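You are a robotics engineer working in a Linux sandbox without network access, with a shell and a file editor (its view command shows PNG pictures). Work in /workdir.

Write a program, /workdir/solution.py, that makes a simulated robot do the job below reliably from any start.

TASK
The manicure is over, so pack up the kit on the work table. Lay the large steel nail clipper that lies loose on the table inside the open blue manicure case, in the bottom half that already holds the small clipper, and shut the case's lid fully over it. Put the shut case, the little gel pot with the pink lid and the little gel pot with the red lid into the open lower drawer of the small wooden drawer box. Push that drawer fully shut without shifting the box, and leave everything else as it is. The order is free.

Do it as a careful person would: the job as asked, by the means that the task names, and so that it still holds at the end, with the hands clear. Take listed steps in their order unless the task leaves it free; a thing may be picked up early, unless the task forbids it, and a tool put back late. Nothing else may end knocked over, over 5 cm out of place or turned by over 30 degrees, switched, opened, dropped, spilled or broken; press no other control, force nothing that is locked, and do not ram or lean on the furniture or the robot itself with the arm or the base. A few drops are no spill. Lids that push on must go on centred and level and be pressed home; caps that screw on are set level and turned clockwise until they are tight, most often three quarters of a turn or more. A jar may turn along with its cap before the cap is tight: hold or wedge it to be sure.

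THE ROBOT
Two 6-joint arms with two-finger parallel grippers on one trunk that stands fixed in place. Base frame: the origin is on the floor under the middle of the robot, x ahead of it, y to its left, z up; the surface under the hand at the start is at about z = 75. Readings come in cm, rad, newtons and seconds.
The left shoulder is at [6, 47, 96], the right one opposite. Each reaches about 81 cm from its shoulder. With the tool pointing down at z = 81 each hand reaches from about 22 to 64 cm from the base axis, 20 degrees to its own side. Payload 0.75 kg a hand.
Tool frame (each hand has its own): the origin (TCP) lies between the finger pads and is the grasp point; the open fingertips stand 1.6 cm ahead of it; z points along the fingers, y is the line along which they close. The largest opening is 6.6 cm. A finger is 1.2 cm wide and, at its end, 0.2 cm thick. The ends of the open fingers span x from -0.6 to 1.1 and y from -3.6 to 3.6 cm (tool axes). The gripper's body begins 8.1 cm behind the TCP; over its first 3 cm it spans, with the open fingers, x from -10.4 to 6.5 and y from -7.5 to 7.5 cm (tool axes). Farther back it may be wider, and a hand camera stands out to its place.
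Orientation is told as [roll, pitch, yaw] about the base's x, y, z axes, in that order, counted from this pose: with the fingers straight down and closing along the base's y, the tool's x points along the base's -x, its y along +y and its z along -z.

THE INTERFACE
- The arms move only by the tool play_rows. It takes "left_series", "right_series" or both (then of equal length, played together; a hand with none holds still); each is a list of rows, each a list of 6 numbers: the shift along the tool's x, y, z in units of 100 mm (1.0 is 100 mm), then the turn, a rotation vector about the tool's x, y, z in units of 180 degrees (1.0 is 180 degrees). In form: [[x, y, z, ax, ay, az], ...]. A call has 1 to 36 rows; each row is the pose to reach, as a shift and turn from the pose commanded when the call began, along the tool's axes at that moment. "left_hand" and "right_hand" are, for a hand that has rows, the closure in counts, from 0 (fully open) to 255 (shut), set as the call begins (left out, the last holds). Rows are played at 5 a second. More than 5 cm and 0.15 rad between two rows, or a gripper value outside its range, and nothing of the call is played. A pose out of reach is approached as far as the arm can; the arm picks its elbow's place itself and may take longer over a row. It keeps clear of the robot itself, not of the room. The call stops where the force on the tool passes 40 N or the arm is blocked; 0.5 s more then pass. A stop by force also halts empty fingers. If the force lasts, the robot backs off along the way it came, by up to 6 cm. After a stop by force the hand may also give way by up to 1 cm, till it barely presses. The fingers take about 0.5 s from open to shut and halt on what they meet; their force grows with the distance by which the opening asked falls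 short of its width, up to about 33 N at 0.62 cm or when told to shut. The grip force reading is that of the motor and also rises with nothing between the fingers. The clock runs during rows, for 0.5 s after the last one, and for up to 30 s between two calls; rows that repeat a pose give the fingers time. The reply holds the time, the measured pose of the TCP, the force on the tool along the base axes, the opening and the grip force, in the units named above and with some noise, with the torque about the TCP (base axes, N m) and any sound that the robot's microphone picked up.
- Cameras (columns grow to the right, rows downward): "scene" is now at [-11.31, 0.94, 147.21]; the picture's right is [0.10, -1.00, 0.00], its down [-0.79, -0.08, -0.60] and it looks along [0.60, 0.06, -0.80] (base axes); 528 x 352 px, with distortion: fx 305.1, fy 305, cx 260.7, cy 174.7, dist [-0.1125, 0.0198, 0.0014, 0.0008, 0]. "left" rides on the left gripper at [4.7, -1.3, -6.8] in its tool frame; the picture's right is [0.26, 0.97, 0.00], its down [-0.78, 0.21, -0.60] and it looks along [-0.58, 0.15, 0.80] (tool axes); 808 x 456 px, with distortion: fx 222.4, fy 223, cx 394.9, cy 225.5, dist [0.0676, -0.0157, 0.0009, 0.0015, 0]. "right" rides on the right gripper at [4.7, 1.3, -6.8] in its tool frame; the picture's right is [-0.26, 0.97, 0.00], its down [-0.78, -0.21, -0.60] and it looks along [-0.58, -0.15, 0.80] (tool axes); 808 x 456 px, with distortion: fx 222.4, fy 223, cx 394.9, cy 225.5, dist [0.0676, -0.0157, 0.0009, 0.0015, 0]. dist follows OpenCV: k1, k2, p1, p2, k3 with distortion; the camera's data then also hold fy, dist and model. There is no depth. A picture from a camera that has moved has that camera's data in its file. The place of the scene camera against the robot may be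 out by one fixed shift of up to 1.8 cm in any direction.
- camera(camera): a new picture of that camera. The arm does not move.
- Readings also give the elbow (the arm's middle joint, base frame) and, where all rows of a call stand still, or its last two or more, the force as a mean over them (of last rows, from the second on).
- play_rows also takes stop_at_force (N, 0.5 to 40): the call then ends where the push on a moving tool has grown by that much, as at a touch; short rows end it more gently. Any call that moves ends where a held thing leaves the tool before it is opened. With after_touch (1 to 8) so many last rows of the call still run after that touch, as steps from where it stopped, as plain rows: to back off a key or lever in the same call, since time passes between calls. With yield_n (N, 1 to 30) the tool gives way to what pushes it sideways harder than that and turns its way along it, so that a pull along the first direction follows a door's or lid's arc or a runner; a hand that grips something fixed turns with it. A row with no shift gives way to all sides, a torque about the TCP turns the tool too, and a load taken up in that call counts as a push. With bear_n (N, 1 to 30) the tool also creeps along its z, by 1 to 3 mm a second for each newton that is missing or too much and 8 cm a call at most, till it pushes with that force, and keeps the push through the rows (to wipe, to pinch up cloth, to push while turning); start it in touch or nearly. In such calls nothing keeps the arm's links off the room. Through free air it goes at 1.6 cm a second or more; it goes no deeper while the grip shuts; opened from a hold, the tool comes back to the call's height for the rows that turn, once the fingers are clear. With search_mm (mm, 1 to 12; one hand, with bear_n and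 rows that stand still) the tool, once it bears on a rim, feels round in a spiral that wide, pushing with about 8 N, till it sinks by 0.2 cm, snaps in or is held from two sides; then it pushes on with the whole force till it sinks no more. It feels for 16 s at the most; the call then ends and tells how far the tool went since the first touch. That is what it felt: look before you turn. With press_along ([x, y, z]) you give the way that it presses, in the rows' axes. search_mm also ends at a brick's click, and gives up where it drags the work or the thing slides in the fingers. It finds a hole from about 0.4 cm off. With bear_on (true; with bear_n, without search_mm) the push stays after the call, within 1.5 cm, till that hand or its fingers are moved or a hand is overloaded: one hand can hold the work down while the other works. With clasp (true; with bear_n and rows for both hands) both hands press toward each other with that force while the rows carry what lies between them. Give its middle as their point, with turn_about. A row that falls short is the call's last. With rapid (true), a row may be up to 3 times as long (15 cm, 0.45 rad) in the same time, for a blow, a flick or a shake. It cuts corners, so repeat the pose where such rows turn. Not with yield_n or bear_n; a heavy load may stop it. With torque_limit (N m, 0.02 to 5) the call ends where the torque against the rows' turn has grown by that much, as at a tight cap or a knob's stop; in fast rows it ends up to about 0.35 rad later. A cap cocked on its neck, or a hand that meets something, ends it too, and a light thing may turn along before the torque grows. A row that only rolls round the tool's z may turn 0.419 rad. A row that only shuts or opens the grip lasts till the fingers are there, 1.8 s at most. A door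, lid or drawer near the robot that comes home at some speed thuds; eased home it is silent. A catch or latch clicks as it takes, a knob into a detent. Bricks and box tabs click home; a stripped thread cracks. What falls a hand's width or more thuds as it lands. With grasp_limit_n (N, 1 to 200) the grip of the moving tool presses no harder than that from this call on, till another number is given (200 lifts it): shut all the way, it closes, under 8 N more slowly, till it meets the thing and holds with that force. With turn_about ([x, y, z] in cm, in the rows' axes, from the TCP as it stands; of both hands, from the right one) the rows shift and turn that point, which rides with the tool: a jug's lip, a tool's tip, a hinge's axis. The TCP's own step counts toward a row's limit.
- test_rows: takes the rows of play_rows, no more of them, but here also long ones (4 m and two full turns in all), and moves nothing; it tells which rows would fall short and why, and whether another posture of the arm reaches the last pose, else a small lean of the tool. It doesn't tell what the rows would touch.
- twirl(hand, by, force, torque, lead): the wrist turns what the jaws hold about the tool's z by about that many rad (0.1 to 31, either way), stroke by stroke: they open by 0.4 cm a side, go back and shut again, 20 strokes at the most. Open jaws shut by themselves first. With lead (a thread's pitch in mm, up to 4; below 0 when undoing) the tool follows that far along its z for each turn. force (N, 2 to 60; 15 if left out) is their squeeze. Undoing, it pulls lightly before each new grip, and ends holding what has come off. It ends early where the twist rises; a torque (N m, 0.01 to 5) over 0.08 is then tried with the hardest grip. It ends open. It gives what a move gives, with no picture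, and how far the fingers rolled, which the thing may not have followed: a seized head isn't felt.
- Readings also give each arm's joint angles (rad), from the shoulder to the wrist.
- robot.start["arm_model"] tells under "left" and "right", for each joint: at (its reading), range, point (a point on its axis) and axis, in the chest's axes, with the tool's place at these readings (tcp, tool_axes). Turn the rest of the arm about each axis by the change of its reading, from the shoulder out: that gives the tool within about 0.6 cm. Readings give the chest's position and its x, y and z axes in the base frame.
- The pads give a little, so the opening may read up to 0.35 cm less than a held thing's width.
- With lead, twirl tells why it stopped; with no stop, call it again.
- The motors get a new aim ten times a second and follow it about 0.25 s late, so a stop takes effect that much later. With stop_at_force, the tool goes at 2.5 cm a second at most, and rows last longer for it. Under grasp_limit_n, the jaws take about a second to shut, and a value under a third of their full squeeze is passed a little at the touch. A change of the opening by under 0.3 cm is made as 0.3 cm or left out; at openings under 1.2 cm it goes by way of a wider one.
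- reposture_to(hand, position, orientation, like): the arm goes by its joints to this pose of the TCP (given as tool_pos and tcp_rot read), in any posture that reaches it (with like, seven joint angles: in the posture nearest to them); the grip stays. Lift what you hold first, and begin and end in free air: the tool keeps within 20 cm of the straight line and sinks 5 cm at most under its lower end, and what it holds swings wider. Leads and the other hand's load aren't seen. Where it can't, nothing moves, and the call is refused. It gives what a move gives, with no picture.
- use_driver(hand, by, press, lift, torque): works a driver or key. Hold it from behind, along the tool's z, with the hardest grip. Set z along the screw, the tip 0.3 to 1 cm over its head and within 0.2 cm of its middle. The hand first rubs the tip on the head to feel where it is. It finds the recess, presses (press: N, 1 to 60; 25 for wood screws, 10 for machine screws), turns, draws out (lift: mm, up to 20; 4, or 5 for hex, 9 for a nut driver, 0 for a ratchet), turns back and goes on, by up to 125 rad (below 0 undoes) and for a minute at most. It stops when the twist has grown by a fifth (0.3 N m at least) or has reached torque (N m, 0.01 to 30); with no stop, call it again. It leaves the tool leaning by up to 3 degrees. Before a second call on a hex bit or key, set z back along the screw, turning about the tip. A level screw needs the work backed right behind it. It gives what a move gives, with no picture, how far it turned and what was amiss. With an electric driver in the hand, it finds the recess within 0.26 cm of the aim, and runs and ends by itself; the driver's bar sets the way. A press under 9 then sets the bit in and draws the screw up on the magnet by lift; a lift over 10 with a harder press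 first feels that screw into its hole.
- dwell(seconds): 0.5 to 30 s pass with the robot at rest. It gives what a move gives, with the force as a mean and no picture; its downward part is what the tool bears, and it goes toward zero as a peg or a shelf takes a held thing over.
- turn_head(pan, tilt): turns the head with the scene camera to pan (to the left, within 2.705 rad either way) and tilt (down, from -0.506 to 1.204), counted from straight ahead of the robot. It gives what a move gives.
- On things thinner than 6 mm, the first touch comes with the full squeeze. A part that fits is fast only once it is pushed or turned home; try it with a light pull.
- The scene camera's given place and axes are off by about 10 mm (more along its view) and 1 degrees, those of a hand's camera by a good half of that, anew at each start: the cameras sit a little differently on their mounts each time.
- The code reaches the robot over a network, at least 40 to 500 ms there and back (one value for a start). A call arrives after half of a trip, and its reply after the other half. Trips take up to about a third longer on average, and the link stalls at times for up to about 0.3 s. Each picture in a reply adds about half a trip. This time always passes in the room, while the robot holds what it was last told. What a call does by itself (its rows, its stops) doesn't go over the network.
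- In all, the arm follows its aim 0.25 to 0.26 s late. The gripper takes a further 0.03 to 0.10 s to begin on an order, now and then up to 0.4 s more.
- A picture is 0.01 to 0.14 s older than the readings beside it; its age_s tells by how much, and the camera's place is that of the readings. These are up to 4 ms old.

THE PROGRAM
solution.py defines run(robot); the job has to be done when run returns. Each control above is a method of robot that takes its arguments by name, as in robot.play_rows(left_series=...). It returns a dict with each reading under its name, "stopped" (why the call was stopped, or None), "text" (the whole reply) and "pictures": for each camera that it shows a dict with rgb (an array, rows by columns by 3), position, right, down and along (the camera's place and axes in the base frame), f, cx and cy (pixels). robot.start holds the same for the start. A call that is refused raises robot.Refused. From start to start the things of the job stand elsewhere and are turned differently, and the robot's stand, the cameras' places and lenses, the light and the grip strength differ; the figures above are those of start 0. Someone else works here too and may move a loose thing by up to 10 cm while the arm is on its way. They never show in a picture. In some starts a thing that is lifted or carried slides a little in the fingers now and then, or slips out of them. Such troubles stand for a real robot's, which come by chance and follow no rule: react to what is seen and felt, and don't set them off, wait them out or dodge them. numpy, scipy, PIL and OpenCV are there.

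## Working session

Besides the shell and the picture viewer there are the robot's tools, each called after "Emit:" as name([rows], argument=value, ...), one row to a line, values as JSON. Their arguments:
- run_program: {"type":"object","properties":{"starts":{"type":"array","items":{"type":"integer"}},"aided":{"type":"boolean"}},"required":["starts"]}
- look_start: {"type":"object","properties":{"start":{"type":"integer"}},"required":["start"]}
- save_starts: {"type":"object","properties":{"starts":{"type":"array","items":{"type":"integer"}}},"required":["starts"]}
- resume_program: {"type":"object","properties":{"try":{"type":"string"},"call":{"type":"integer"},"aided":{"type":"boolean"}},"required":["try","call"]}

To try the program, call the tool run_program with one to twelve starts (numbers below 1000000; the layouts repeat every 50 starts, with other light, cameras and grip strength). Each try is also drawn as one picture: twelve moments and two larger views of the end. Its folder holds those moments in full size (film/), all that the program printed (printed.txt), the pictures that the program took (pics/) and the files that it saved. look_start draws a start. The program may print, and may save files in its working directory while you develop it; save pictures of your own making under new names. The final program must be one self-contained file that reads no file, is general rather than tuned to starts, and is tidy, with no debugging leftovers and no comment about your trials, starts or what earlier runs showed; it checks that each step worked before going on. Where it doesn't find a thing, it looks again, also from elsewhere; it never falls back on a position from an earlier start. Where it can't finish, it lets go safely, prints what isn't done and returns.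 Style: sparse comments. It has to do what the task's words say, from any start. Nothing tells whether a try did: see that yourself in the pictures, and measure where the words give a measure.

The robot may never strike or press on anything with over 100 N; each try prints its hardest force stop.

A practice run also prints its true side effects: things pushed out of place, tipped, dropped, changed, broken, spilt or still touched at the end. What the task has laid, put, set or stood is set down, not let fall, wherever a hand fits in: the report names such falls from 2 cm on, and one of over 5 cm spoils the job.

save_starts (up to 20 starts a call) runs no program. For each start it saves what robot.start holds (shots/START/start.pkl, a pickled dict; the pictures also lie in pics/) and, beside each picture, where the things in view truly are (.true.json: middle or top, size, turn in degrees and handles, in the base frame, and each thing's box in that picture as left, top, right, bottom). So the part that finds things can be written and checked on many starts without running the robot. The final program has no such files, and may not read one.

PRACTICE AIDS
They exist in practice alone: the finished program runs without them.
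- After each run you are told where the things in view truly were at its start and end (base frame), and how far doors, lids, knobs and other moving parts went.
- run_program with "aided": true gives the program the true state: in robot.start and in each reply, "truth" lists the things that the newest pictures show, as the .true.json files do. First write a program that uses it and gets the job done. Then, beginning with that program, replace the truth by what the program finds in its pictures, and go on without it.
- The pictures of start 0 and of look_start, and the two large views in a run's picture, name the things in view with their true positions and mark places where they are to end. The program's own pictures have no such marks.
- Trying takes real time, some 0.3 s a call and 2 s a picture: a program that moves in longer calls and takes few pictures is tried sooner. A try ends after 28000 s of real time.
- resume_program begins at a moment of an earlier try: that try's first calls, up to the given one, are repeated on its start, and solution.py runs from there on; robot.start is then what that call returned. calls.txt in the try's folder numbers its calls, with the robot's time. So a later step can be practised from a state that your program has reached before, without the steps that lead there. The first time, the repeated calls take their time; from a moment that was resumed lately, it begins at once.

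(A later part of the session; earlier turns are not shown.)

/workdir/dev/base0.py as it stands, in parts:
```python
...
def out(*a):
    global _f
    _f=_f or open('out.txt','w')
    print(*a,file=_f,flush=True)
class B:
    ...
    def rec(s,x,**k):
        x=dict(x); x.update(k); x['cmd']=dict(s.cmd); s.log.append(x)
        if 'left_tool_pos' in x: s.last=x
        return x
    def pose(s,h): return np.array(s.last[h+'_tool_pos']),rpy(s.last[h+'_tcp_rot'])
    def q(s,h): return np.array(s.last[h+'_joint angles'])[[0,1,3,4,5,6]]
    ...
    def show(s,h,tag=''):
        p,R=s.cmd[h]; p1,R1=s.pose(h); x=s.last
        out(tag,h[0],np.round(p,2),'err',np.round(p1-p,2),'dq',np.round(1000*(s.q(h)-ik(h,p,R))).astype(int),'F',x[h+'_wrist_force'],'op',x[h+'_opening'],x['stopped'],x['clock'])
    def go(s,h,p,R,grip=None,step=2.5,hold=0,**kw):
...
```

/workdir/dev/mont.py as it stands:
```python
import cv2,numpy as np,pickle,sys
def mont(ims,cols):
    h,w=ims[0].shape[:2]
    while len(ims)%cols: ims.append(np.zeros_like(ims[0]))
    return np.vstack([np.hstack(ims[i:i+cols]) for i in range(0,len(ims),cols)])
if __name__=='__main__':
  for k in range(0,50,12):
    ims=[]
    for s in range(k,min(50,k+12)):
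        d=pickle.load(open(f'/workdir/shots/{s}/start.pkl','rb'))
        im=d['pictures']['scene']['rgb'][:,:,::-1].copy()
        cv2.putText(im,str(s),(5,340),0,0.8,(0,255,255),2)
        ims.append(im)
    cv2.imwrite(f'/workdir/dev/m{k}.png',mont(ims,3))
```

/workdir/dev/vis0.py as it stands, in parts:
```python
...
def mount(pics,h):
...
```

```bash
mkdir -p /workdir/dev/src; cd /workdir/dev/src; cat > 10_base.py <<'E'
"""Pack the manicure kit into the drawer box. Lengths are in cm, angles in rad."""
import copy
from dataclasses import dataclass

import cv2
import numpy as np
from scipy.ndimage import map_coordinates
from scipy.optimize import least_squares
from scipy.spatial.transform import Rotation

TABLE = 75.0
UP = np.array([0.0, 0.0, 1.0])
DEG = np.pi / 180

# The robot
DOWN = np.diag([-1.0, 1.0, -1.0])
FLANGE = np.array([[0.0, 0.0, 1.0], [0.0, 1.0, 0.0], [-1.0, 0.0, 0.0]])
UPPER_ARM, FOREARM, HAND, ELBOW_BEND = np.hypot(30, 6), 30.0, 20.0, np.arctan2(6, 30)
MAX_OPENING = 6.6
TIP = np.array([0.47, 0.0, 1.6])
FINGER_OUTLINE = np.array([[1.245, 4.0, 0.2], [0.964, 3.324, 1.615], [-0.022, 3.293, 1.551], [-1.032, 3.556, -1.4]])
STAND_EDGE, STAND_TOP = 18.6, 83.5


class Trouble(Exception):
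    """A step did not work out."""


def rot_x(a):
    c, s = np.cos(a), np.sin(a)
    return np.array([[1, 0, 0], [0, c, -s], [0, s, c]])


def rot_y(a):
    c, s = np.cos(a), np.sin(a)
    return np.array([[c, 0, s], [0, 1, 0], [-s, 0, c]])


def rot_z(a):
    c, s = np.cos(a), np.sin(a)
    return np.array([[c, -s, 0], [s, c, 0], [0, 0, 1]])


def rot_vec(w):
    return Rotation.from_rotvec(w).as_matrix()


def vec_of(R):
    return Rotation.from_matrix(R).as_rotvec()


def wrap(a, period=2 * np.pi):
    return (a + period / 2) % period - period / 2


def unit(v):
    return v / np.maximum(np.linalg.norm(v, axis=-1, keepdims=True), 1e-9)


def at(xy, z):
    return np.array([xy[0], xy[1], z])


def heading(a):
    return np.array([np.cos(a), np.sin(a), 0.0])


def pointing(yaw, tilt=0.0):
    """Tool axes with the fingers down, swung by tilt toward the direction yaw."""
    return rot_z(yaw) @ rot_y(-tilt) @ DOWN


def tcp_for(tip, R):
    return tip - R @ TIP
E
cat > 20_arm.py <<'E'
class Arm:
    """One arm, with its joints' dead band fed forward and its pose error taken out."""

    def __init__(self, robot, side):
        self.robot, self.side = robot, side
        self.sign = 1 if side == "right" else -1
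        self.shoulder = np.array([6.0, -47.0 * self.sign, 96.0])
        self.reply = robot.start
        self.command = self.read_pose()
        self.band = np.array([[-4, -3, -10, -2, -5, -5], [4, 36, 11, 2, 8, 4]]) / 1000
        self.error = np.array([0.0, 0.0, -0.3])
        self.error_spread = np.array([0.05, 0.05, 0.5])
        self.mount = None

    def forward(self, q):
        base = rot_z(self.sign * q[0])
        fore = base @ rot_y(q[1] + q[2] - np.pi / 2)
        wrist = self.shoulder + base @ rot_y(q[1] + ELBOW_BEND) @ UP * UPPER_ARM + fore[:, 0] * FOREARM
        R = fore @ rot_x(self.sign * q[3]) @ rot_y(q[4]) @ rot_x(self.sign * q[5]) @ FLANGE
        return wrist + R[:, 2] * HAND, R

    def inverse(self, p, R):
        w = p - R[:, 2] * HAND - self.shoulder
        d = np.clip(np.linalg.norm(w), 5, UPPER_ARM + FOREARM - 1e-3)
        lift = np.arccos((UPPER_ARM ** 2 + d * d - FOREARM ** 2) / (2 * UPPER_ARM * d))
        elbow = np.pi + ELBOW_BEND - np.arccos((UPPER_ARM ** 2 + FOREARM ** 2 - d * d) / (2 * UPPER_ARM * FOREARM))
        turn, pitch = np.arctan2(w[1], w[0]), np.arctan2(np.hypot(w[0], w[1]), w[2]) - lift - ELBOW_BEND
        M = (rot_z(turn) @ rot_y(pitch + elbow - np.pi / 2)).T @ R @ FLANGE.T
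        return np.array([self.sign * turn, pitch, elbow, self.sign * np.arctan2(M[1, 0], -M[2, 0]),
                         np.arccos(np.clip(M[0, 0], -1, 1)), self.sign * np.arctan2(M[0, 1], M[0, 2])])

    def bearing(self, p):
        return np.arctan2(p[1] - self.shoulder[1], p[0] - self.shoulder[0])

    def read_pose(self):
        angles = self.reply[self.side + "_tcp_rot"]
        return np.array(self.reply[self.side + "_tool_pos"]), Rotation.from_euler("xyz", angles).as_matrix() @ DOWN

    def lean(self, p):
        return rot_vec(rot_z(self.bearing(p)) @ at(self.error, 0.0))

    def pose(self):
        p, R = self.read_pose()
        return p + self.error[2] * UP, self.lean(p) @ R

    def tip(self):
        p, R = self.pose()
        return p + R @ TIP

    def joints_for(self, p, R):
        return self.inverse(p - self.error[2] * UP, self.lean(p).T @ R)

    def opening(self):
        return self.reply[self.side + "_opening"]

    def play(self, poses, opening=None, **options):
        if opening is not None:
            options[self.side + "_hand"] = int(round(255 * np.clip(1 - opening / MAX_OPENING, 0, 1)))
        for first in range(0, len(poses), 36):
            p0, R0 = self.command
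            part = poses[first:first + 36]
            rows = [[*map(float, R0.T @ (p - p0) / 10), *map(float, vec_of(R0.T @ R) / np.pi)] for p, R in part]
            self.reply = self.robot.play_rows(**{self.side + "_series": rows}, **options)
            self.command = part[-1]
            if "commanded pose is now the measured" in self.reply["text"]:
                self.command = self.read_pose()
            if self.reply["stopped"]:
                return False
        return True

    def line(self, start, goal, step):
        """Joint angles along a straight line of the TCP, easing in at its end."""
        (p0, R0), (p1, R1) = self.forward(start), self.forward(goal)
        n = int(np.ceil(max(np.linalg.norm(p1 - p0) / step, np.abs(goal - start)[3:].max() / 0.12, 1)))
        shares = np.arange(1, n + 1) / n
        if np.linalg.norm(p1 - p0) > 1.2 * n:
            shares = np.r_[shares[:-1], 1 - 0.4 / n, 1 - 0.1 / n, 1]
        swing = np.cross(R0[:, 2], R1[:, 2])
        swing = unit(swing) * np.arctan2(np.linalg.norm(swing), R0[:, 2] @ R1[:, 2])
        path = [self.inverse(p0 + t * (p1 - p0), rot_vec(t * swing) @ R0) for t in shares]
        for t, q in zip(shares, path):
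            q[5] = start[5] + t * (goal[5] - start[5])
        return path

    def follow(self, waypoints, step=3.0, opening=None, free=True, hold=0, **options):
        """Move through true poses (p, R). Free moves also refresh the dead band."""
        path = [self.inverse(*self.read_pose())]
        for p, R in waypoints:
            path += self.line(path[-1], self.joints_for(p, R), step)
        low, high = self.band
        lag = np.clip(wrap(path[0] - self.inverse(*self.command)), low, high)
        run, poses, (p0, R0) = np.zeros(6), [], self.command
        for before, q in zip(path, path[1:]):
            d = q - before
            run = np.where(run * d > 0, run + d, np.where(np.abs(d) > 1e-4, d, run))
            lag = lag + np.clip(np.abs(run) / 0.0015, 0, 1) * (np.where(run > 0, low, high) - lag)
            p, R = self.forward(q - lag)
            w = vec_of(R0.T @ R)
            n = int(np.ceil(max(np.linalg.norm(p - p0) / 4.9, np.linalg.norm(w) / 0.147, 1e-9)))
            poses += [(p0 + (p - p0) * k / n, R0 @ rot_vec(w * k / n)) for k in range(1, n + 1)]
            p0, R0 = p, R
        if not self.play(poses + poses[-1:] * hold, opening, **options):
            return False
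        seen = wrap(self.inverse(*self.read_pose()) - self.inverse(*self.command))
        if free and np.abs(seen).max() < 0.09:
            gain = np.clip(np.abs(run) / 0.004, 0, 0.75)
            self.band = self.band + gain * np.array([run > 0, run < 0]) * (seen - self.band)
        return True

    def move(self, p, R, **options):
        return self.follow([(p, R)], **options)

    def settle(self, p, R, within=0.15, height=0.4, **options):
        for _ in range(5):
            if not self.move(p, R, **options):
                return False
            miss = self.pose()[0] - p
            if np.linalg.norm(miss[:2]) < within and abs(miss[2]) < height:
                break
        return True

    def grip(self, opening, rows=3):
        self.play([self.command] * rows, opening)
        return self.opening()

    def reposture(self, p, R):
        """Go by the joints, which also makes the commanded pose known exactly."""
        angles = Rotation.from_matrix(R @ DOWN).as_euler("xyz")
        self.reply = self.robot.reposture_to(hand=self.side, position=p.tolist(), orientation=angles.tolist(),
                                             like=np.insert(self.inverse(p, R), 2, 0).tolist())
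        self.command = self.read_pose() if self.reply["stopped"] else (p, R)

    def picture(self):
        return self.robot.camera(camera=self.side)["pictures"][self.side]

    def view(self, picture):
        """The picture's camera, put where it truly is as far as is known."""
        view = View(picture)
        place, axes = nominal_mount(self.sign)
        R = view.R @ axes.T
        p = view.t - R @ place
        view.tcp, view.tool = p + self.error[2] * UP, self.lean(p) @ R
        view.t, view.R = view.tcp + view.tool @ self.mount[0], view.tool @ self.mount[1]
        view.spread = np.r_[self.error_spread]
        view.opening = self.opening()
        return view

    def look(self):
        return self.view(self.picture())

    def learn(self, view, fix):
        """Take over the lean and height that a fitted model gave for this view."""
        self.error = self.error + at(rot_z(-self.bearing(view.tcp)) @ at(fix, 0.0), fix[2])
        self.error_spread = np.array([0.012, 0.012, 0.2])
E
cat > 30_view.py <<'E'
class View:
    """A picture with its camera."""

    def __init__(self, picture):
        self.rgb = np.asarray(picture["rgb"])
        self.t = np.array(picture["position"], float)
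        u, _, v = np.linalg.svd(np.column_stack([picture["right"], picture["down"], picture["along"]]))
        self.R = u @ v
        self.f = np.array([picture["f"], picture.get("fy", picture["f"])])
        self.c = np.array([picture["cx"], picture["cy"]])
        self.dist = np.array(picture.get("dist", np.zeros(5)))
        self.tcp, self.tool, self.opening = self.t, None, None
        self.spread = np.array([0.015, 0.015, 0.8])
        self.smooth = cv2.GaussianBlur(self.rgb.astype(np.float32), (0, 0), 0.7)

    def shifted(self, turn, shift):
        view, Q = copy.copy(self), rot_vec(turn)
        view.R, view.t, view.tcp = Q @ self.R, self.tcp + Q @ (self.t - self.tcp) + shift, self.tcp + shift
        view.tool = None if self.tool is None else Q @ self.tool
        return view

    def fixed(self, fix):
        return self.shifted(at(fix, 0.0), fix[2] * UP)

    def lens(self, x, y):
        k1, k2, p1, p2 = self.dist[:4]
        r = np.minimum(x * x + y * y, 4.2)
        return 1 + k1 * r + k2 * r * r, 2 * p1 * x * y + p2 * (r + 2 * x * x), p1 * (r + 2 * y * y) + 2 * p2 * x * y

    def project(self, points):
        X = (points - self.t) @ self.R
        z = np.maximum(X[..., 2], 0.05)
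        x, y = X[..., 0] / z, X[..., 1] / z
        k, dx, dy = self.lens(x, y)
        return np.stack([x * k + dx, y * k + dy], -1) * self.f + self.c

    def rays(self, uv):
        m = (np.asarray(uv, float) - self.c) / self.f
        x, y = m[..., 0], m[..., 1]
        for _ in range(10):
            k, dx, dy = self.lens(x, y)
            x, y = (m[..., 0] - dx) / k, (m[..., 1] - dy) / k
        return np.stack([x, y, np.ones_like(x)], -1) @ self.R.T

    def on_level(self, uv, z):
        rays = self.rays(uv)
        return self.t + rays * ((z - self.t[2]) / np.minimum(rays[..., 2], -1e-3))[..., None]

    def scale(self, points):
        """Pixels to a centimetre at these points."""
        return self.f[0] / np.maximum((points - self.t) @ self.R[:, 2], 1.0)

    def shows(self, points, margin=0.0):
        """Whether points lie in the picture and not behind the hand's own fingers."""
        uv = self.project(points)
        inside = (uv > 2).all(-1) & (uv < np.array(self.rgb.shape[1::-1]) - 3).all(-1) & ((points - self.t) @ self.R[:, 2] > 1)
        if self.tool is None:
            return inside
        eye, X = (self.t - self.tcp) @ self.tool, (points - self.tcp) @ self.tool
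        for z in np.arange(1.6, -4.5, -0.4):
            back = 1.6 - z
            cut = eye + (X - eye) * ((z - eye[2]) / np.maximum(X[..., 2] - eye[2], 1e-3))[..., None]
            across = np.abs(cut[..., 1]) - self.opening / 2
            inside &= ~((X[..., 2] > z) & (across > -0.08 - margin) & (across < 0.3 + 0.5 * back + margin)
                        & (cut[..., 0] > -0.1 - 0.36 * back - margin) & (cut[..., 0] < 1.05 + 0.2 * back + margin))
        return inside

    def normals(self, points, tangents):
        uv = self.project(points)
        along = unit(self.project(points + 0.05 * tangents) - uv)
        return uv, np.column_stack([along[:, 1], -along[:, 0]])

    def table_colour(self):
        pixels = self.smooth[::4, ::4].reshape(-1, 3)
        r, g, b = pixels.T
        wood = (r > 1.2 * g) & (g > 1.15 * b) & (r > 45)
        return np.median(pixels[wood], axis=0) if wood.sum() > 200 else np.array([140.0, 80.0, 45.0])


def sample(image, uv):
    return map_coordinates(image, [uv[..., 1], uv[..., 0]], order=1, mode="nearest")


def peak(offsets, response):
    i = np.clip(response.argmax(1), 1, len(offsets) - 2)
    a, b, c = (response[np.arange(len(i)), i + k] for k in (-1, 0, 1))
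    return offsets[i] + np.clip((a - c) / np.minimum(2 * (a - 2 * b + c), -1e-9), -1, 1) * (offsets[1] - offsets[0]), b


def profile(image, uv, normals, offsets):
    return sample(image, uv[:, None] + offsets[..., None] * normals[:, None])


def find_steps(image, uv, normals, reach):
    """Offset and size of the steepest rise of the image along each normal."""
    offsets = np.arange(-reach, reach + 0.01, 0.5)
    return peak(offsets, profile(image, uv, normals, offsets + 1) - profile(image, uv, normals, offsets - 1))


def find_ridges(image, uv, normals, widths, reach):
    """Offset and height of the best bright line of the given width along each normal."""
    offsets = np.linspace(-reach, reach, 33)
    taps = ((-1, -0.5), (-0.3, 1 / 3), (0, 1 / 3), (0.3, 1 / 3), (1, -0.5))
    return peak(offsets, sum(k * profile(image, uv, normals, offsets + o * widths[:, None]) for o, k in taps))


def polyline(corners, spacing, trim=0.0):
    points, tangents = [], []
    for a, b in zip(corners, corners[1:]):
        length = np.linalg.norm(b - a)
        for s in np.linspace(trim, length - trim, max(2, int(length / spacing))):
            points.append(a + unit(b - a) * s)
            tangents.append(unit(b - a))
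    return np.array(points), np.array(tangents)


def nominal_mount(sign):
    along, right = unit(np.array([-0.5772, -0.1535 * sign, 0.802])), np.array([-0.2565 * sign, 0.9665, 0.0])
    right = unit(right - along * (along @ right))
    return np.array([4.73, 1.26 * sign, -6.76]), np.column_stack([right, np.cross(along, right), along])


def find_mount(pictures, sign):
    """Where the hand camera sits in the tool frame, from the outline of the open fingers."""
    view = View(pictures[0])
    view.t, view.R = nominal_mount(sign)
    view.tcp = view.t
    red = np.max([np.asarray(p["rgb"])[..., 0] for p in pictures], axis=0).astype(np.float32)
    image = np.minimum(cv2.GaussianBlur(red, (0, 0), 0.8), 0.8 * view.table_colour()[0])
    image /= image.max()
    outlines = [polyline(FINGER_OUTLINE * [1, 1, 1], 0.2, 0.12), polyline((FINGER_OUTLINE * [1, -1, 1])[::-1], 0.2, 0.12)]
    points, tangents = (np.vstack(part) for part in zip(*outlines))
    tangents = -tangents
    shifts = np.mgrid[-1.5:1.51:0.125, -1.2:1.21:0.12, -1.8:1.81:0.2].reshape(3, -1).T
    normals, uv = view.normals(points, tangents)[1], view.project(points - shifts[:, None])
    contrast = np.clip(sample(image, uv + 3 * normals) - sample(image, uv - 3 * normals), -0.35, 0.35).mean(1)
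    x = np.r_[shifts[contrast.argmax()], 0, 0, 0]
    for reach in (5, 3, 3):
        uv, normals = view.shifted(x[3:], x[:3]).normals(points, tangents)
        offset, size = find_steps(image, uv, normals, reach)
        found, weight = uv + offset[:, None] * normals, np.clip(size / 0.15, 0, 1)

        def misfit(x):
            gap = ((view.shifted(x[3:], x[:3]).project(points) - found) * normals).sum(1)
            return np.r_[gap * weight / 0.5, x[:3] / 0.5, x[3:] / 0.008]

        x = least_squares(misfit, x, loss="soft_l1").x
    best = view.shifted(x[3:], x[:3])
    return (best.t, best.R), np.mean((np.abs(offset) < 1) & (weight > 0.5))
E
cat > 40_case.py <<'E'
CASE_HALF = np.array([5.25, 3.0])
HINGE = np.array([0.0, 3.1, 0.0])


def rounded_outline(half_x, half_y, radius, spacing):
    """Points and outward normals round a rectangle with round corners."""
    points, normals = [], []
    for k, (sx, sy) in enumerate(((1, 1), (-1, 1), (-1, -1), (1, -1))):
        corner = np.array([sx * (half_x - radius), sy * (half_y - radius), 0.0])
        for a in np.linspace(0, np.pi / 2, max(2, round(1.57 * radius / spacing)), endpoint=False) + k * np.pi / 2:
            points.append(corner + radius * heading(a))
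            normals.append(heading(a))
        n, length = heading((k + 1) * np.pi / 2), 2 * ((half_x, half_y)[k % 2] - radius)
        for s in np.linspace(0, length, max(1, round(length / spacing)), endpoint=False):
            points.append(corner + radius * n + s * np.cross(UP, n))
            normals.append(n)
    return np.array(points), np.array(normals)


RIM, RIM_NORMALS = rounded_outline(5.05, 2.81, 1.15, 0.35)
LINING = np.array([[x, y, 0.0] for x in (-3.8, -1.3, 1.3, 3.8) for y in (-1.7, 0.0, 1.7)])


@dataclass
class Case:
    """Its frame lies in the joint between the halves, with y toward the hinge."""
    xy: np.ndarray
    yaw: float
    lid: float = 92 * DEG
    rock: float = 3.6 * DEG
    score: float = 0.0

    def axes(self):
        return rot_z(self.yaw) @ rot_x(-self.rock)

    def origin(self):
        return at(self.xy, TABLE + 1.0 + 2.8 * abs(np.sin(self.rock)))

    def world(self, points):
        return np.asarray(points) @ self.axes().T + self.origin()

    def local(self, points):
        return (points - self.origin()) @ self.axes()

    def on_lid(self, points):
        return (np.asarray(points) - HINGE) @ rot_x(-self.lid).T + HINGE

    def rims(self):
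        along = np.cross(UP, RIM_NORMALS)
        points = np.vstack([RIM - 0.2 * UP, self.on_lid(RIM + 0.15 * UP)])
        return self.world(points), np.vstack([along, along @ rot_x(-self.lid).T]) @ self.axes().T

    def rims_in_sight(self, eye):
        """Which rim points neither the lid hides nor the hinge blurs."""
        Q = rot_x(-self.lid)
        e, p = (self.local(eye) - HINGE) @ Q + HINGE, (RIM - 0.2 * UP - HINGE) @ Q + HINGE
        bottom, lid = (RIM[:, 1] < 2.6) | (np.abs(RIM[:, 0]) > 3.2), RIM[:, 1] < 1.6
        for z in (0.0, 0.9):
            share = (z - e[2]) / (p[:, 2] - e[2] + 1e-9)
            cut = e + (p - e) * share[:, None]
            bottom &= ~((share > 0) & (share < 1) & (np.abs(cut[:, :2]) < CASE_HALF + 0.1).all(1))
        if e[2] > -2:
            facing = (unit(e - RIM) * RIM_NORMALS).sum(1)
            lid &= facing > (0.85 if e[2] > 1 else 0.3)
        return np.r_[bottom, lid]


def metal_image(view):
    return np.minimum(view.smooth.min(2) / view.table_colour()[0], 0.85)


def fit_open_case(view, guess, metal=None):
    """Refine a case by its bright rims. Gives it and the lean and height that the view lacks."""
    metal = metal_image(view) if metal is None else metal
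    start = np.r_[guess.xy, guess.yaw, guess.lid, guess.rock, 0, 0, 0]
    spread = np.r_[5, 5, 1, 8 * DEG, 1.2 * DEG, view.spread]
    x = start.copy()
    for reach in (0.6, 0.4, 0.3, 0.25):
        case, seen = Case(x[:2], *x[2:5]), view.fixed(x[5:])
        points, tangents = case.rims()
        use = case.rims_in_sight(seen.t) & seen.shows(points, 0.1)
        if use.sum() < 25:
            return Case(x[:2], *x[2:5]), x[5:]
        uv, normals = seen.normals(points[use], tangents[use])
        scale = seen.scale(points[use])
        offset, height = find_ridges(metal, uv, normals, np.maximum(0.38 * scale, 2.2), reach * np.median(scale) + 0.7)
        found, weight = uv + offset[:, None] * normals, np.clip((height - 0.08) / 0.15, 0, 1)
        noise = 0.3 + 0.03 * scale

        def misfit(x):
            gap = ((view.fixed(x[5:]).project(Case(x[:2], *x[2:5]).rims()[0][use]) - found) * normals).sum(1)
            return np.r_[gap * weight / noise, 2 * (x - start) / spread]

        result = least_squares(misfit, x, x_scale=spread, max_nfev=12, loss=robust_head(use.sum()))
        x = result.x
    good = weight * (np.abs(result.fun[:use.sum()]) < 1.8)
    return Case(x[:2], *x[2:5], score=good.sum() / (use.sum() + 20)), x[5:]


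def robust_head(count):
    """A Cauchy loss on the first residuals and a plain one on the priors after them."""
    def loss(z):
        rho = np.array([z, np.ones_like(z), np.zeros_like(z)])
        rho[:, :count] = np.log1p(z[:count]), 1 / (1 + z[:count]), -1 / (1 + z[:count]) ** 2
        return rho
    return loss


def find_open_case(view, near, radius, lid=92 * DEG):
    """Search round a place for the open case."""
    metal = metal_image(view)
    pixels = view.scale(at(near, TABLE + 1))
    ridge = cv2.GaussianBlur(metal, (0, 0), 0.2 * pixels) - cv2.GaussianBlur(metal, (0, 0), 0.7 * pixels)
    ridge = np.clip(ridge / 0.1, -0.5, 1)
    dark = np.clip((0.55 - view.smooth[..., 0] / view.table_colour()[0]) / 0.15, -1, 1)
    shifts = np.mgrid[-radius:radius + 0.01:0.33, -radius:radius + 0.01:0.33, 0:1].reshape(3, -1).T
    centres = at(near, TABLE + 1) + shifts
    shifts = shifts[(cv2.blur(dark, (int(2 * pixels) + 1,) * 2) > -0.5)[tuple(clipped(view, centres).T[::-1])]]
    if not len(shifts):
        return Case(np.array(near[:2]), 0.0), np.zeros(3)
    ranked = []
    for yaw in np.arange(-np.pi, np.pi, 6 * DEG):
        case = Case(np.array(near[:2]), yaw, lid)
        rims = case.rims()[0][case.rims_in_sight(view.t)][::3]
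        lining = case.world(np.vstack([LINING - 0.6 * UP, case.on_lid(LINING + 0.7 * UP)]))
        score = sample(ridge, view.project(rims + shifts[:, None])).sum(1)
        score += 0.6 * sample(dark, view.project(lining + shifts[:, None])).sum(1)
        ranked.append((score.max(), yaw, near[:2] + shifts[score.argmax(), :2]))
    picks = []
    for _, yaw, xy in sorted(ranked, key=lambda r: -r[0]):
        if len(picks) < 3 and all(abs(wrap(yaw - p.yaw)) > 20 * DEG for p in picks):
            picks.append(Case(xy, yaw, lid))
    return max((fit_open_case(view, p, metal) for p in picks), key=lambda r: r[0].score)


def clipped(view, points):
    return np.clip(view.project(points), 0, np.array(view.rgb.shape[1::-1]) - 1).astype(int)
E
cd ..; cat > lib.py <<'E'
import glob,pickle,sys,os
_src='\n\n'.join(open(f).read() for f in sorted(glob.glob('/workdir/dev/src/*.py')))
open('/workdir/dev/_all.py','w').write(_src)
sys.path.insert(0,'/workdir/dev')
from _all import *
from mont import mont
np.set_printoptions(suppress=True,linewidth=200,precision=2)
def load(run): return pickle.load(open(f'/workdir/runs/{run}/log.pkl','rb'))
def truth(x): return {k['name']:k for k in x['truth']}
class Fake:
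    def __init__(s,st): s.start=st
def shot(s): return pickle.load(open(f'/workdir/shots/{s}/start.pkl','rb'))
def draw(im,view,P,col=(0,255,0),r=1):
    for u in view.project(np.asarray(P)):
        if np.abs(u).max()<3000: cv2.circle(im,(int(round(u[0]*16)),int(round(u[1]*16))),r*12,col,-1,cv2.LINE_AA,4)
def bgr(view): return view.rgb[:,:,::-1].copy()
E
cat > t5.py <<'E'
from lib import *
import time
ims=[];rng=np.random.default_rng(0)
for run in ['008_start26','008_start34']:
    L=load(run); T=truth(L[0])['manicure case']
    for h in ('right','left'):
        xs=[x for x in L[1:] if h in x.get('pictures',{})]
        if not xs: continue
        a=Arm(Fake(L[0]),h); a.mount,q=find_mount([x['pictures'][h] for x in xs[:2]],a.sign); print(a.mount[0]-nominal_mount(a.sign)[0],q)
        for x in xs[:2]+xs[11:]:
            v=a.view(x['pictures'][h]); t=time.time()
            c,fix=find_open_case(v,np.array(T['centre'][:2])+rng.uniform(-2,2,2),5)
            print(h[0],c.xy-T['centre'][:2],'%.1f lid %.1f rock %.1f'%(wrap(c.yaw-T['yaw']*DEG)/DEG,c.lid/DEG,c.rock/DEG),fix*[57.3,57.3,1],'%.2f %.1fs'%(c.score,time.time()-t))
            if c.score<.55 or len(ims)<2:
                im=bgr(v); w=v.fixed(fix); P=c.rims()[0]; u=c.rims_in_sight(w.t)&w.shows(P); draw(im,w,P[u]); draw(im,w,P[~u],(0,0,255)); ims.append(im[:300,200:600])
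cv2.imwrite('a.png',mont(ims[:8],4))
E
python3 t5.py
```

```text
[ 0.76  0.3  -0.52] 1.0
r [ 0.46 -1.68] -3.4 lid 92.7 rock 3.5 [ 0.8  -1.24  0.21] 0.72 0.3s
r [ 0.48 -1.26] -3.2 lid 93.3 rock 3.4 [ 1.77 -1.71  0.02] 0.80 0.3s
r [ 0.33 -1.05] -2.9 lid 92.2 rock 3.5 [ 0.85 -1.72  0.1 ] 0.83 0.3s
r [ 0.25 -0.99] -2.7 lid 92.2 rock 3.6 [ 1.34 -2.44 -0.19] 0.82 0.3s
r [ 0.26 -1.39] -3.3 lid 92.4 rock 3.6 [ 0.96  0.05 -0.21] 0.83 0.3s
r [ 0.16 -0.74] -2.8 lid 93.3 rock 3.3 [ 2.04 -1.36 -0.16] 0.82 0.4s
r [ 0.26 -1.43] -3.1 lid 92.8 rock 3.5 [ 1.45 -0.65 -0.14] 0.81 0.3s
r [ 0.18 -1.42] -3.1 lid 92.5 rock 3.4 [ 1.31 -1.91  0.08] 0.80 0.3s
r [ 0.21 -1.35] -3.0 lid 92.7 rock 3.4 [ 1.41 -2.16  0.18] 0.81 0.3s
r [ 0.39 -1.35] -3.0 lid 93.4 rock 3.4 [ 1.57 -2.07  0.12] 0.73 0.3s
r [ 0.38 -0.94] -3.5 lid 93.2 rock 3.4 [ 1.79 -1.39 -0.15] 0.77 0.3s
r [ 0.51 -1.28] -3.9 lid 92.3 rock 3.5 [ 1.04 -1.05  0.04] 0.80 0.3s
r [ 0.5  -1.51] -3.4 lid 92.7 rock 3.5 [ 1.94 -1.11 -0.21] 0.78 0.4s
r [ 0.15 -1.37] -3.3 lid 91.8 rock 3.6 [ 0.67 -1.6   0.04] 0.74 0.3s
r [ 0.75 -1.08] -3.4 lid 93.3 rock 3.4 [ 1.73 -1.66 -0.07] 0.78 0.3s
r [ 0.48 -1.37] -3.2 lid 90.4 rock 3.6 [ 0.74 -1.57 -0.04] 0.72 0.3s
r [ 0.21 -1.13] -3.5 lid 92.1 rock 3.6 [ 0.39 -1.3   0.06] 0.73 0.3s
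r [ 0.49 -1.07] -2.8 lid 92.0 rock 3.4 [ 1.72 -1.58 -0.22] 0.77 0.3s
[-0.45  0.04 -0.28] 1.0
l [0.01 0.41] -1.0 lid 92.9 rock 3.8 [-1.    0.19 -0.15] 0.84 0.3s
l [0.04 0.34] -1.1 lid 92.1 rock 3.9 [-1.15  0.08 -0.2 ] 0.84 0.4s
l [0.29 0.23] -1.1 lid 92.9 rock 3.7 [-0.25  0.6  -0.17] 0.81 0.4s
l [0.29 0.31] -1.3 lid 93.6 rock 3.6 [-0.16  0.67 -0.12] 0.80 0.4s
l [0.3  0.26] -1.1 lid 92.9 rock 3.8 [-0.5   0.62 -0.19] 0.82 0.4s
l [0.15 0.33] -1.3 lid 92.4 rock 3.7 [-0.62  0.71 -0.12] 0.81 0.4s
l [0.13 0.35] -1.1 lid 92.7 rock 3.9 [-1.13  0.71 -0.23] 0.79 0.3s
l [0.17 0.48] -1.4 lid 92.2 rock 3.7 [-0.84  0.18  0.01] 0.81 0.4s
l [0.08 0.45] -1.6 lid 92.1 rock 3.7 [-0.84  0.1   0.  ] 0.80 0.4s
l [0.08 0.33] -1.3 lid 92.2 rock 3.9 [-1.2   0.13 -0.17] 0.85 0.4s
l [0.07 0.29] -1.0 lid 92.2 rock 3.8 [-1.02  0.17 -0.2 ] 0.81 0.4s
l [0.1  0.32] -1.1 lid 92.2 rock 3.8 [-0.9  -0.38 -0.12] 0.83 0.4s
l [-0.01  0.35] -1.3 lid 92.8 rock 3.7 [-0.45 -0.23 -0.13] 0.84 0.4s
l [0.03 0.27] -1.0 lid 92.8 rock 3.8 [-0.71 -0.34 -0.09] 0.81 0.3s
l [0.09 0.23] -0.6 lid 93.3 rock 3.8 [-0.57 -0.25 -0.09] 0.82 0.4s
l [-0.02  0.2 ] -0.9 lid 93.4 rock 3.7 [-0.32 -0.22 -0.09] 0.78 0.3s
l [0.11 0.16] -1.0 lid 93.5 rock 3.7 [-0.04 -0.26 -0.1 ] 0.82 0.3s
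l [0.1  0.21] -1.2 lid 93.2 rock 3.7 [ 0.13 -0.53 -0.11] 0.80 0.3s
[ 0.51 -0.21  0.36] 1.0
r [-0.01  0.61] 3.5 lid 93.7 rock 3.5 [ 0.25  1.07 -0.02] 0.82 0.3s
r [-0.17  0.5 ] 3.4 lid 93.2 rock 3.5 [0.02 1.39 0.02] 0.79 0.4s
r [-0.22  0.56] 3.2 lid 93.0 rock 3.6 [-0.8   2.21 -0.02] 0.82 0.3s
r [-0.15  0.24] 2.3 lid 92.5 rock 3.7 [-1.46  2.27  0.21] 0.81 0.4s
r [-0.16  0.95] 3.2 lid 92.1 rock 3.8 [-1.04  1.17 -0.1 ] 0.83 0.4s
r [0.01 0.32] 2.7 lid 92.7 rock 3.6 [-1.03  1.81  0.09] 0.80 0.3s
r [-0.39  0.47] 2.8 lid 94.7 rock 3.4 [0.52 2.25 0.09] 0.79 0.3s
r [-0.2   0.72] 3.2 lid 92.7 rock 3.7 [-0.98  1.1  -0.03] 0.81 0.3s
r [-0.14  0.69] 3.0 lid 92.8 rock 3.6 [-0.69  1.67 -0.02] 0.80 0.3s
r [0.21 0.08] 4.2 lid 92.0 rock 3.6 [-0.15 -0.11  0.06] 0.78 0.3s
r [0.01 0.61] 2.9 lid 92.7 rock 3.7 [-0.74  0.95  0.02] 0.81 0.3s
r [0.23 0.34] 3.4 lid 92.4 rock 3.6 [-0.08  0.67  0.03] 0.80 0.3s
r [0.4  0.42] 3.4 lid 94.2 rock 3.4 [0.72 0.59 0.2 ] 0.78 0.3s
r [0.22 0.26] 3.6 lid 92.3 rock 3.6 [-0.33  0.93  0.1 ] 0.79 0.3s
r [0.17 0.3 ] 3.8 lid 92.5 rock 3.5 [-0.13  1.32  0.07] 0.76 0.3s
r [0.22 0.3 ] 2.7 lid 93.3 rock 3.4 [0.12 2.25 0.31] 0.72 0.3s
r [0.4  0.41] 3.3 lid 94.2 rock 3.5 [-0.26  0.96  0.3 ] 0.69 0.3s
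r [-0.1   0.23] 2.6 lid 93.7 rock 3.6 [-0.27  2.7   0.26] 0.75 0.3s
```

```bash
cd /workdir/dev; cat > harness.py <<'E'


import pickle as _pickle, time as _time, traceback as _tb
np.set_printoptions(suppress=True, linewidth=200, precision=2)
_out = None
def out(*a):
    global _out
    _out = _out or open('out.txt', 'w')
    print(*a, file=_out, flush=True)
def truth(x): return {k['name']: k for k in x['truth']}
class _Rec:
    def __init__(s, r): s.r = r; s.start = r.start; s.Refused = r.Refused; s.log = [r.start]; s.n = 0; s.T = {}; s.state = r.start; s.up(r.start)
    def up(s, x):
        if 'truth' in x: s.T.update(truth(x))
    def __getattr__(s, name):
        def call(**k):
            x = getattr(s.r, name)(**k); s.n += 1; s.up(x)
            y = {a: b for a, b in x.items() if a != 'text'}; y['call'] = (s.n, name); y['state'] = {a: b for a, b in s.state.items() if a not in ('pictures', 'truth', 'text', 'arm_model')}
            if 'clock' in x: s.state = x
            s.log.append(y)
            if name == 'camera': out(s.n, 'camera', k['camera'])
            elif name != 'test_rows':
                h = 'left' if 'left_series' in k or k.get('hand') == 'left' else 'right'
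                extra = [l for l in x['text'].split('\n') if not l.startswith(('left_', 'right_', 'chest', 'head pan', 'clock', 'left joints', 'right joints'))]
                out(s.n, name[:4], h[0], len(k.get(h + '_series', [])), x['clock'], x[h + '_tool_pos'], np.round(np.degrees(x[h + '_tcp_rot'])).astype(int), 'F', x[h + '_wrist_force'], 'op', x[h + '_opening'], x[h + '_grip_force'], *extra)
            return x
        return call
_run = run
def run(robot):
    r = _Rec(robot)
    try: _run(r)
    except Exception: out(_tb.format_exc()); print(_tb.format_exc()[-600:])
    finally: _pickle.dump(r.log, open('log.pkl', 'wb'))
E
cat > build.sh <<'E'
#!/bin/bash
cd /workdir/dev
python3 - "$@" <<'P'
import glob,sys
src='\n\n'.join(open(f).read() for f in sorted(glob.glob('src/*.py')))
if sys.argv[1:]!=['final']:
    for f in sys.argv[1:]: src+='\n\n'+open(f).read()
    src+=open('harness.py').read()
compile(src,'solution.py','exec'); open('/workdir/solution.py','w').write(src)
P
E
chmod +x build.sh
cat > src/50_small.py <<'E'
class TopView:
    """A picture laid out flat on a level, x along the columns and y along the rows."""

    def __init__(self, view, low, high, z, cell):
        self.low, self.cell = np.array(low[:2], float), cell
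        x, y = np.meshgrid(np.arange(low[0], high[0], cell), np.arange(low[1], high[1], cell))
        self.points = np.stack([x, y, np.full_like(x, z)], -1)
        uv = view.project(self.points).astype(np.float32)
        self.rgb = cv2.remap(view.smooth, uv[..., 0], uv[..., 1], cv2.INTER_LINEAR, borderMode=cv2.BORDER_REPLICATE)
        self.valid = view.shows(self.points, 0.1)

    def kernel(self, size):
        return cv2.getStructuringElement(cv2.MORPH_ELLIPSE, (int(size / self.cell) | 1,) * 2)

    def blobs(self, mask, smallest, largest):
        count, labels, stats, _ = cv2.connectedComponentsWithStats(mask.astype(np.uint8))
        return [labels == i for i in range(1, count) if smallest < stats[i, cv2.CC_STAT_AREA] * self.cell ** 2 < largest]

    def around(self, blob, gap, width):
        blob = blob.astype(np.uint8)
        return cv2.dilate(blob, self.kernel(2 * (gap + width))) > cv2.dilate(blob, self.kernel(2 * gap))


def warmth(rgb):
    """High for wood, near zero for steel, black and white."""
    return (rgb[..., 0] - rgb[..., 2]) / (rgb.sum(-1) + 12)


@dataclass
class Clipper:
    xy: np.ndarray
    yaw: float
    score: float


def find_clippers(view, low, high):
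    """Steel things of the large clipper's shape on the bare table, the likeliest first."""
    pixels = view.scale(at((low + high) / 2, TABLE))
    top = TopView(view, low - 5, high + 5, TABLE + 0.35, float(np.clip(0.6 / pixels, 0.06, 0.15)))
    warm, wood = warmth(top.rgb), view.table_colour()
    ground = cv2.morphologyEx(cv2.GaussianBlur(warm, (0, 0), 0.12 / top.cell), cv2.MORPH_CLOSE, top.kernel(2.6))
    steel = (warm < 0.62 * ground) & (ground > 0.3 * warmth(wood)) & top.valid
    found = []
    for blob in top.blobs(cv2.morphologyEx(steel.astype(np.uint8), cv2.MORPH_CLOSE, top.kernel(0.3)), 2.0, 13.0):
        points = top.points[blob][:, :2]
        centre = points.mean(0)
        variances, axes = np.linalg.eigh(np.cov(points.T))
        width, length = np.sqrt(12 * variances)
        along = (points - centre) @ axes[:, 1]
        ends = np.percentile(along, [1, 99])
        axis = axes[:, 1] * (1 if ends.sum() < 0 else -1)
        ring = top.around(blob, 0.35, 0.4)
        bare = np.mean((warm[ring] > 0.7 * ground[ring]) & (ground[ring] > 0.3 * warmth(wood)) & top.valid[ring])
        shine = np.percentile(top.rgb[blob].min(-1), 75) / wood[0]
        fault = ((length - 5.0) / 0.8) ** 2 + ((width - 1.15) / (0.3 + 0.6 / pixels)) ** 2 + ((1 - bare) / 0.25) ** 2
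        fault += (max(0.0, 0.5 - shine) / 0.12) ** 2
        middle = centre + axes[:, 1] * ends.mean()
        found.append(Clipper(middle, np.arctan2(axis[1], axis[0]), np.exp(-fault / 4)))
    return sorted(found, key=lambda c: -c.score)
E
cat > x1.py <<'E'
def run(robot):
    L,R=Arm(robot,'left'),Arm(robot,'right')
    R.reposture(np.array([32,-30,98.]),pointing(0)); L.reposture(np.array([30,30,98.]),pointing(0))
    for a in (L,R): a.mount,q=find_mount([a.picture()],a.sign); out('mount',a.mount[0]-nominal_mount(a.sign)[0],q)
    T=robot.T
    def tr(*names):
        for n in names: out('   T',n,{k:v for k,v in T[n].items() if k in('centre','yaw','tilt','now')})
    CL=('manicure case','blue manicure case lid')
    def look(xy,yaw,z=89):
        R.move(at(xy,z)-heading(yaw)*0.5,pointing(yaw)); v=R.look(); c,fix=find_open_case(v,np.array(xy[:2]),3); R.learn(v,fix); out(c,fix); tr(*CL); return c
    c=look(T['manicure case']['centre'],0.)
    yaw=c.yaw+(np.pi if abs(wrap(c.yaw-R.bearing(c.xy)))>np.pi/2 else 0)
    c=look(c.xy,yaw)
    g=c.world(c.on_lid([0,-1.9,.5])); O=pointing(yaw); p=g-O@[.4,0,0]
    R.settle(p+[0,0,5],O,opening=4); R.move(p,O,step=1); R.look(); R.grip(0); R.look(); tr(*CL)
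    R.move(p+[0,0,4],O,step=1); R.look(); robot.camera(camera='scene'); tr(*CL)
    d=np.array([2,-1,0]); O2=pointing(yaw+.5)
    R.move(p+d+[0,0,4],O2,step=2); R.look(); tr(*CL)
    R.move(p+d,O2,step=.7); R.look(); R.grip(3); R.look(); tr(*CL)
    R.move(p+d+[0,0,6],O2,step=1.5)
    c=look(c.xy+d[:2],yaw+.5)
    k=np.array(T['large nail clipper']['centre'][:2])
    R.move(at(k,88),pointing(0)); ks=find_clippers(R.look(),k-4,k+4); out(ks); tr('large nail clipper'); k=ks[0]
    ky=k.yaw+(np.pi if abs(wrap(k.yaw-R.bearing(k.xy)))>np.pi/2 else 0); O=pointing(ky)
    R.settle(tcp_for(at(k.xy,78.5),O),O,opening=4); ks=find_clippers(R.look(),k.xy-3,k.xy+3); out(ks); k=ks[0]
    g=at(k.xy,TABLE)+heading(k.yaw)*.4
    R.settle(tcp_for(g+[0,0,1.2],O),O,opening=3.2); R.look()
    for z in (.4,0,-.3,-.6): R.move(tcp_for(g+[0,0,z],O),O,step=.4,free=False); out('tip',R.tip())
    R.grip(0); R.look()
    R.move(tcp_for(g+[0,0,9],O),O,step=1.5); R.look(); tr('large nail clipper')
    O=pointing(yaw+.5); g=c.world([1.0,-1.05,-.6])
    R.settle(tcp_for(g+[0,0,9],O),O); v=R.look(); c,fix=fit_open_case(v,c); out(c,fix); g=c.world([1.0,-1.05,-.6])
    R.settle(tcp_for(g+[0,0,2],O),O,step=1.5); R.look()
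    for z in (.6,.2,-.1,-.4): R.move(tcp_for(g+[0,0,z],O),O,step=.4,free=False); out('tip',R.tip(),g)
    R.look(); tr('large nail clipper',*CL)
    R.grip(2.1); R.move(tcp_for(g+[0,0,9],O),O,step=1.2); R.look(); tr('large nail clipper',*CL)
    c=look(c.xy,yaw+.5); R.grip(0)
    back=c.axes()[:,1]*[1,1,0]; piv=c.world(HINGE)
    def arc(a,r=4.8,off=1.3): return tcp_for(piv-back*(r*np.cos(a)-off*np.sin(a))+UP*(r*np.sin(a)+off*np.cos(a)),O)
    R.move(at(arc(115*DEG),88),O); R.settle(arc(115*DEG),O,step=1.5)
    for a in (90,70,50,30,15,5):
        R.move(arc(a*DEG),O,step=.7,free=False); R.look(); tr(*CL)
    p=arc(0,4.8,1.0)
    for z in (0,-.5,-1,-1.5,-2):
        R.move(p+z*UP,O,step=.5,free=False); R.look(); tr(*CL,'blue case clasp button')
    R.move(p+5*UP,O,step=1.5); R.move(at(c.xy,86),O,opening=6.6); R.look(); tr(*CL)
E
./build.sh x1.py
```

```text
(no output)
```

Emit:
run_program(starts=[26], aided=true)

```text
start 26: the program ran to its end; ended at 97 s after 84 calls; force stops 0; side effects: none; picture: runs/009_start26/film.png
truly, at the start (base frame, cm): large nail clipper middle [41.1, -29.2, 75.1], turned 11.0 degrees; manicure case middle [27.3, -6.7, 75.7], turned -156.0 degrees; blue manicure case lid middle [29.0, -10.6, 79.1], turned to 92.3 degrees (shut 0.0, open 180.0); inside of the drawer box lower drawer top [44.8, 15.0, 76.6], turned -90.0 degrees; pink gel pot middle [37.0, 37.0, 76.0], turned -90.0 degrees; red gel pot middle [27.0, 35.0, 76.0], turned -90.0 degrees; drawer box lower drawer middle [44.5, 15.0, 77.8], slid to 14.0 (shut 0.0, open 14.5); blue set ear pick elastic middle [29.1, -10.3, 79.9], slid to -0.0 (shut 0.0, open 0.6); blue set tweezers elastic middle [29.1, -10.3, 78.8], slid to -0.0 (shut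 0.0, open 0.6); blue set file elastic middle [29.0, -10.1, 77.5], slid to -0.0 (shut 0.0, open 0.6); blue set small nail clipper lever middle [28.8, -7.5, 75.8], turned to -0.0 degrees (shut 0.0, open 174.0); blue set small clipper elastic middle [29.2, -7.4, 75.7], slid to 0.24 (shut 0.0, open 0.6); blue set small nail clipper jaw middle [28.9, -7.5, 75.7], turned to -0.0 degrees (shut 0.0, open 2.0); small nail clipper middle [29.3, -7.3, 75.5], turned -156.0 degrees; blue set spare elastic middle [28.7, -6.2, 75.5], slid to -0.0 (shut 0.0, open 0.6); blue set large clipper elastic middle [28.1, -4.9, 75.6], slid to -0.0 (shut 0.0, open 0.6)
truly, at the end (base frame, cm): manicure case middle [28.3, -9.3, 75.5], turned -128.0 degrees; blue manicure case lid middle [28.3, -9.3, 76.8], turned to 1.0 degrees (shut 0.0, open 180.0); inside of the drawer box lower drawer top [44.8, 15.0, 76.6], turned -90.0 degrees; pink gel pot middle [37.0, 37.0, 76.0], turned -90.0 degrees; red gel pot middle [27.0, 35.0, 76.0], turned -90.0 degrees; drawer box lower drawer middle [44.5, 15.0, 77.8], slid to 14.0 (shut 0.0, open 14.5); blue set small nail clipper lever middle [29.9, -9.3, 75.7], turned to -0.0 degrees (shut 0.0, open 174.0); blue set small nail clipper jaw middle [30.0, -9.3, 75.6], turned to -0.0 degrees (shut 0.0, open 2.0); blue case clasp button middle [25.8, -7.3, 75.8], slid to -0.0 (shut 0.0, open 0.2); small nail clipper middle [30.3, -8.9, 75.4], turned -128.0 degrees; red gel pot lid middle [27.0, 35.0, 76.9], turned -90.0 degrees; pink gel pot lid middle [37.0, 37.0, 76.9], turned -90.0 degrees; silver ring middle [47.1, 38.1, 75.2], turned -90.0 degrees; gold ring middle [46.0, 40.7, 75.2], turned -90.0 degrees; lid middle [54.5, 37.5, 79.8], turned -70.0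 degrees; body butter jar middle [54.5, 37.5, 77.5], turned -70.0 degrees
truly, parts that move: blue manicure case lid turns from 0 (shut) to 180 (open) degrees: 92.3 at the start, -0 to 136.4 on the way, 1 at the end; drawer box lower drawer slides from 0 (shut) to 145 (open) mm: 140 at the start, 140 to 140 on the way, 140 at the end; blue set ear pick elastic slides from 0 (shut) to 6 (open) mm: -0 at the start, -0 to -0 on the way, -0 at the end; blue set tweezers elastic slides from 0 (shut) to 6 (open) mm: -0 at the start, -0 to -0 on the way, -0 at the end; blue set file elastic slides from 0 (shut) to 6 (open) mm: -0 at the start, -0 to -0 on the way, -0 at the end; blue set small nail clipper lever turns from 0 (shut) to 174 (open) degrees: -0 at the start, -0 to -0 on the way, -0 at the end; blue set small clipper elastic slides from 0 (shut) to 6 (open) mm: 2.4 at the start, 2.4 to 2.4 on the way, 2.4 at the end; blue set small nail clipper jaw turns from 0 (shut) to 2 (open) degrees: -0 at the start, -0 to -0 on the way, -0 at the end
```

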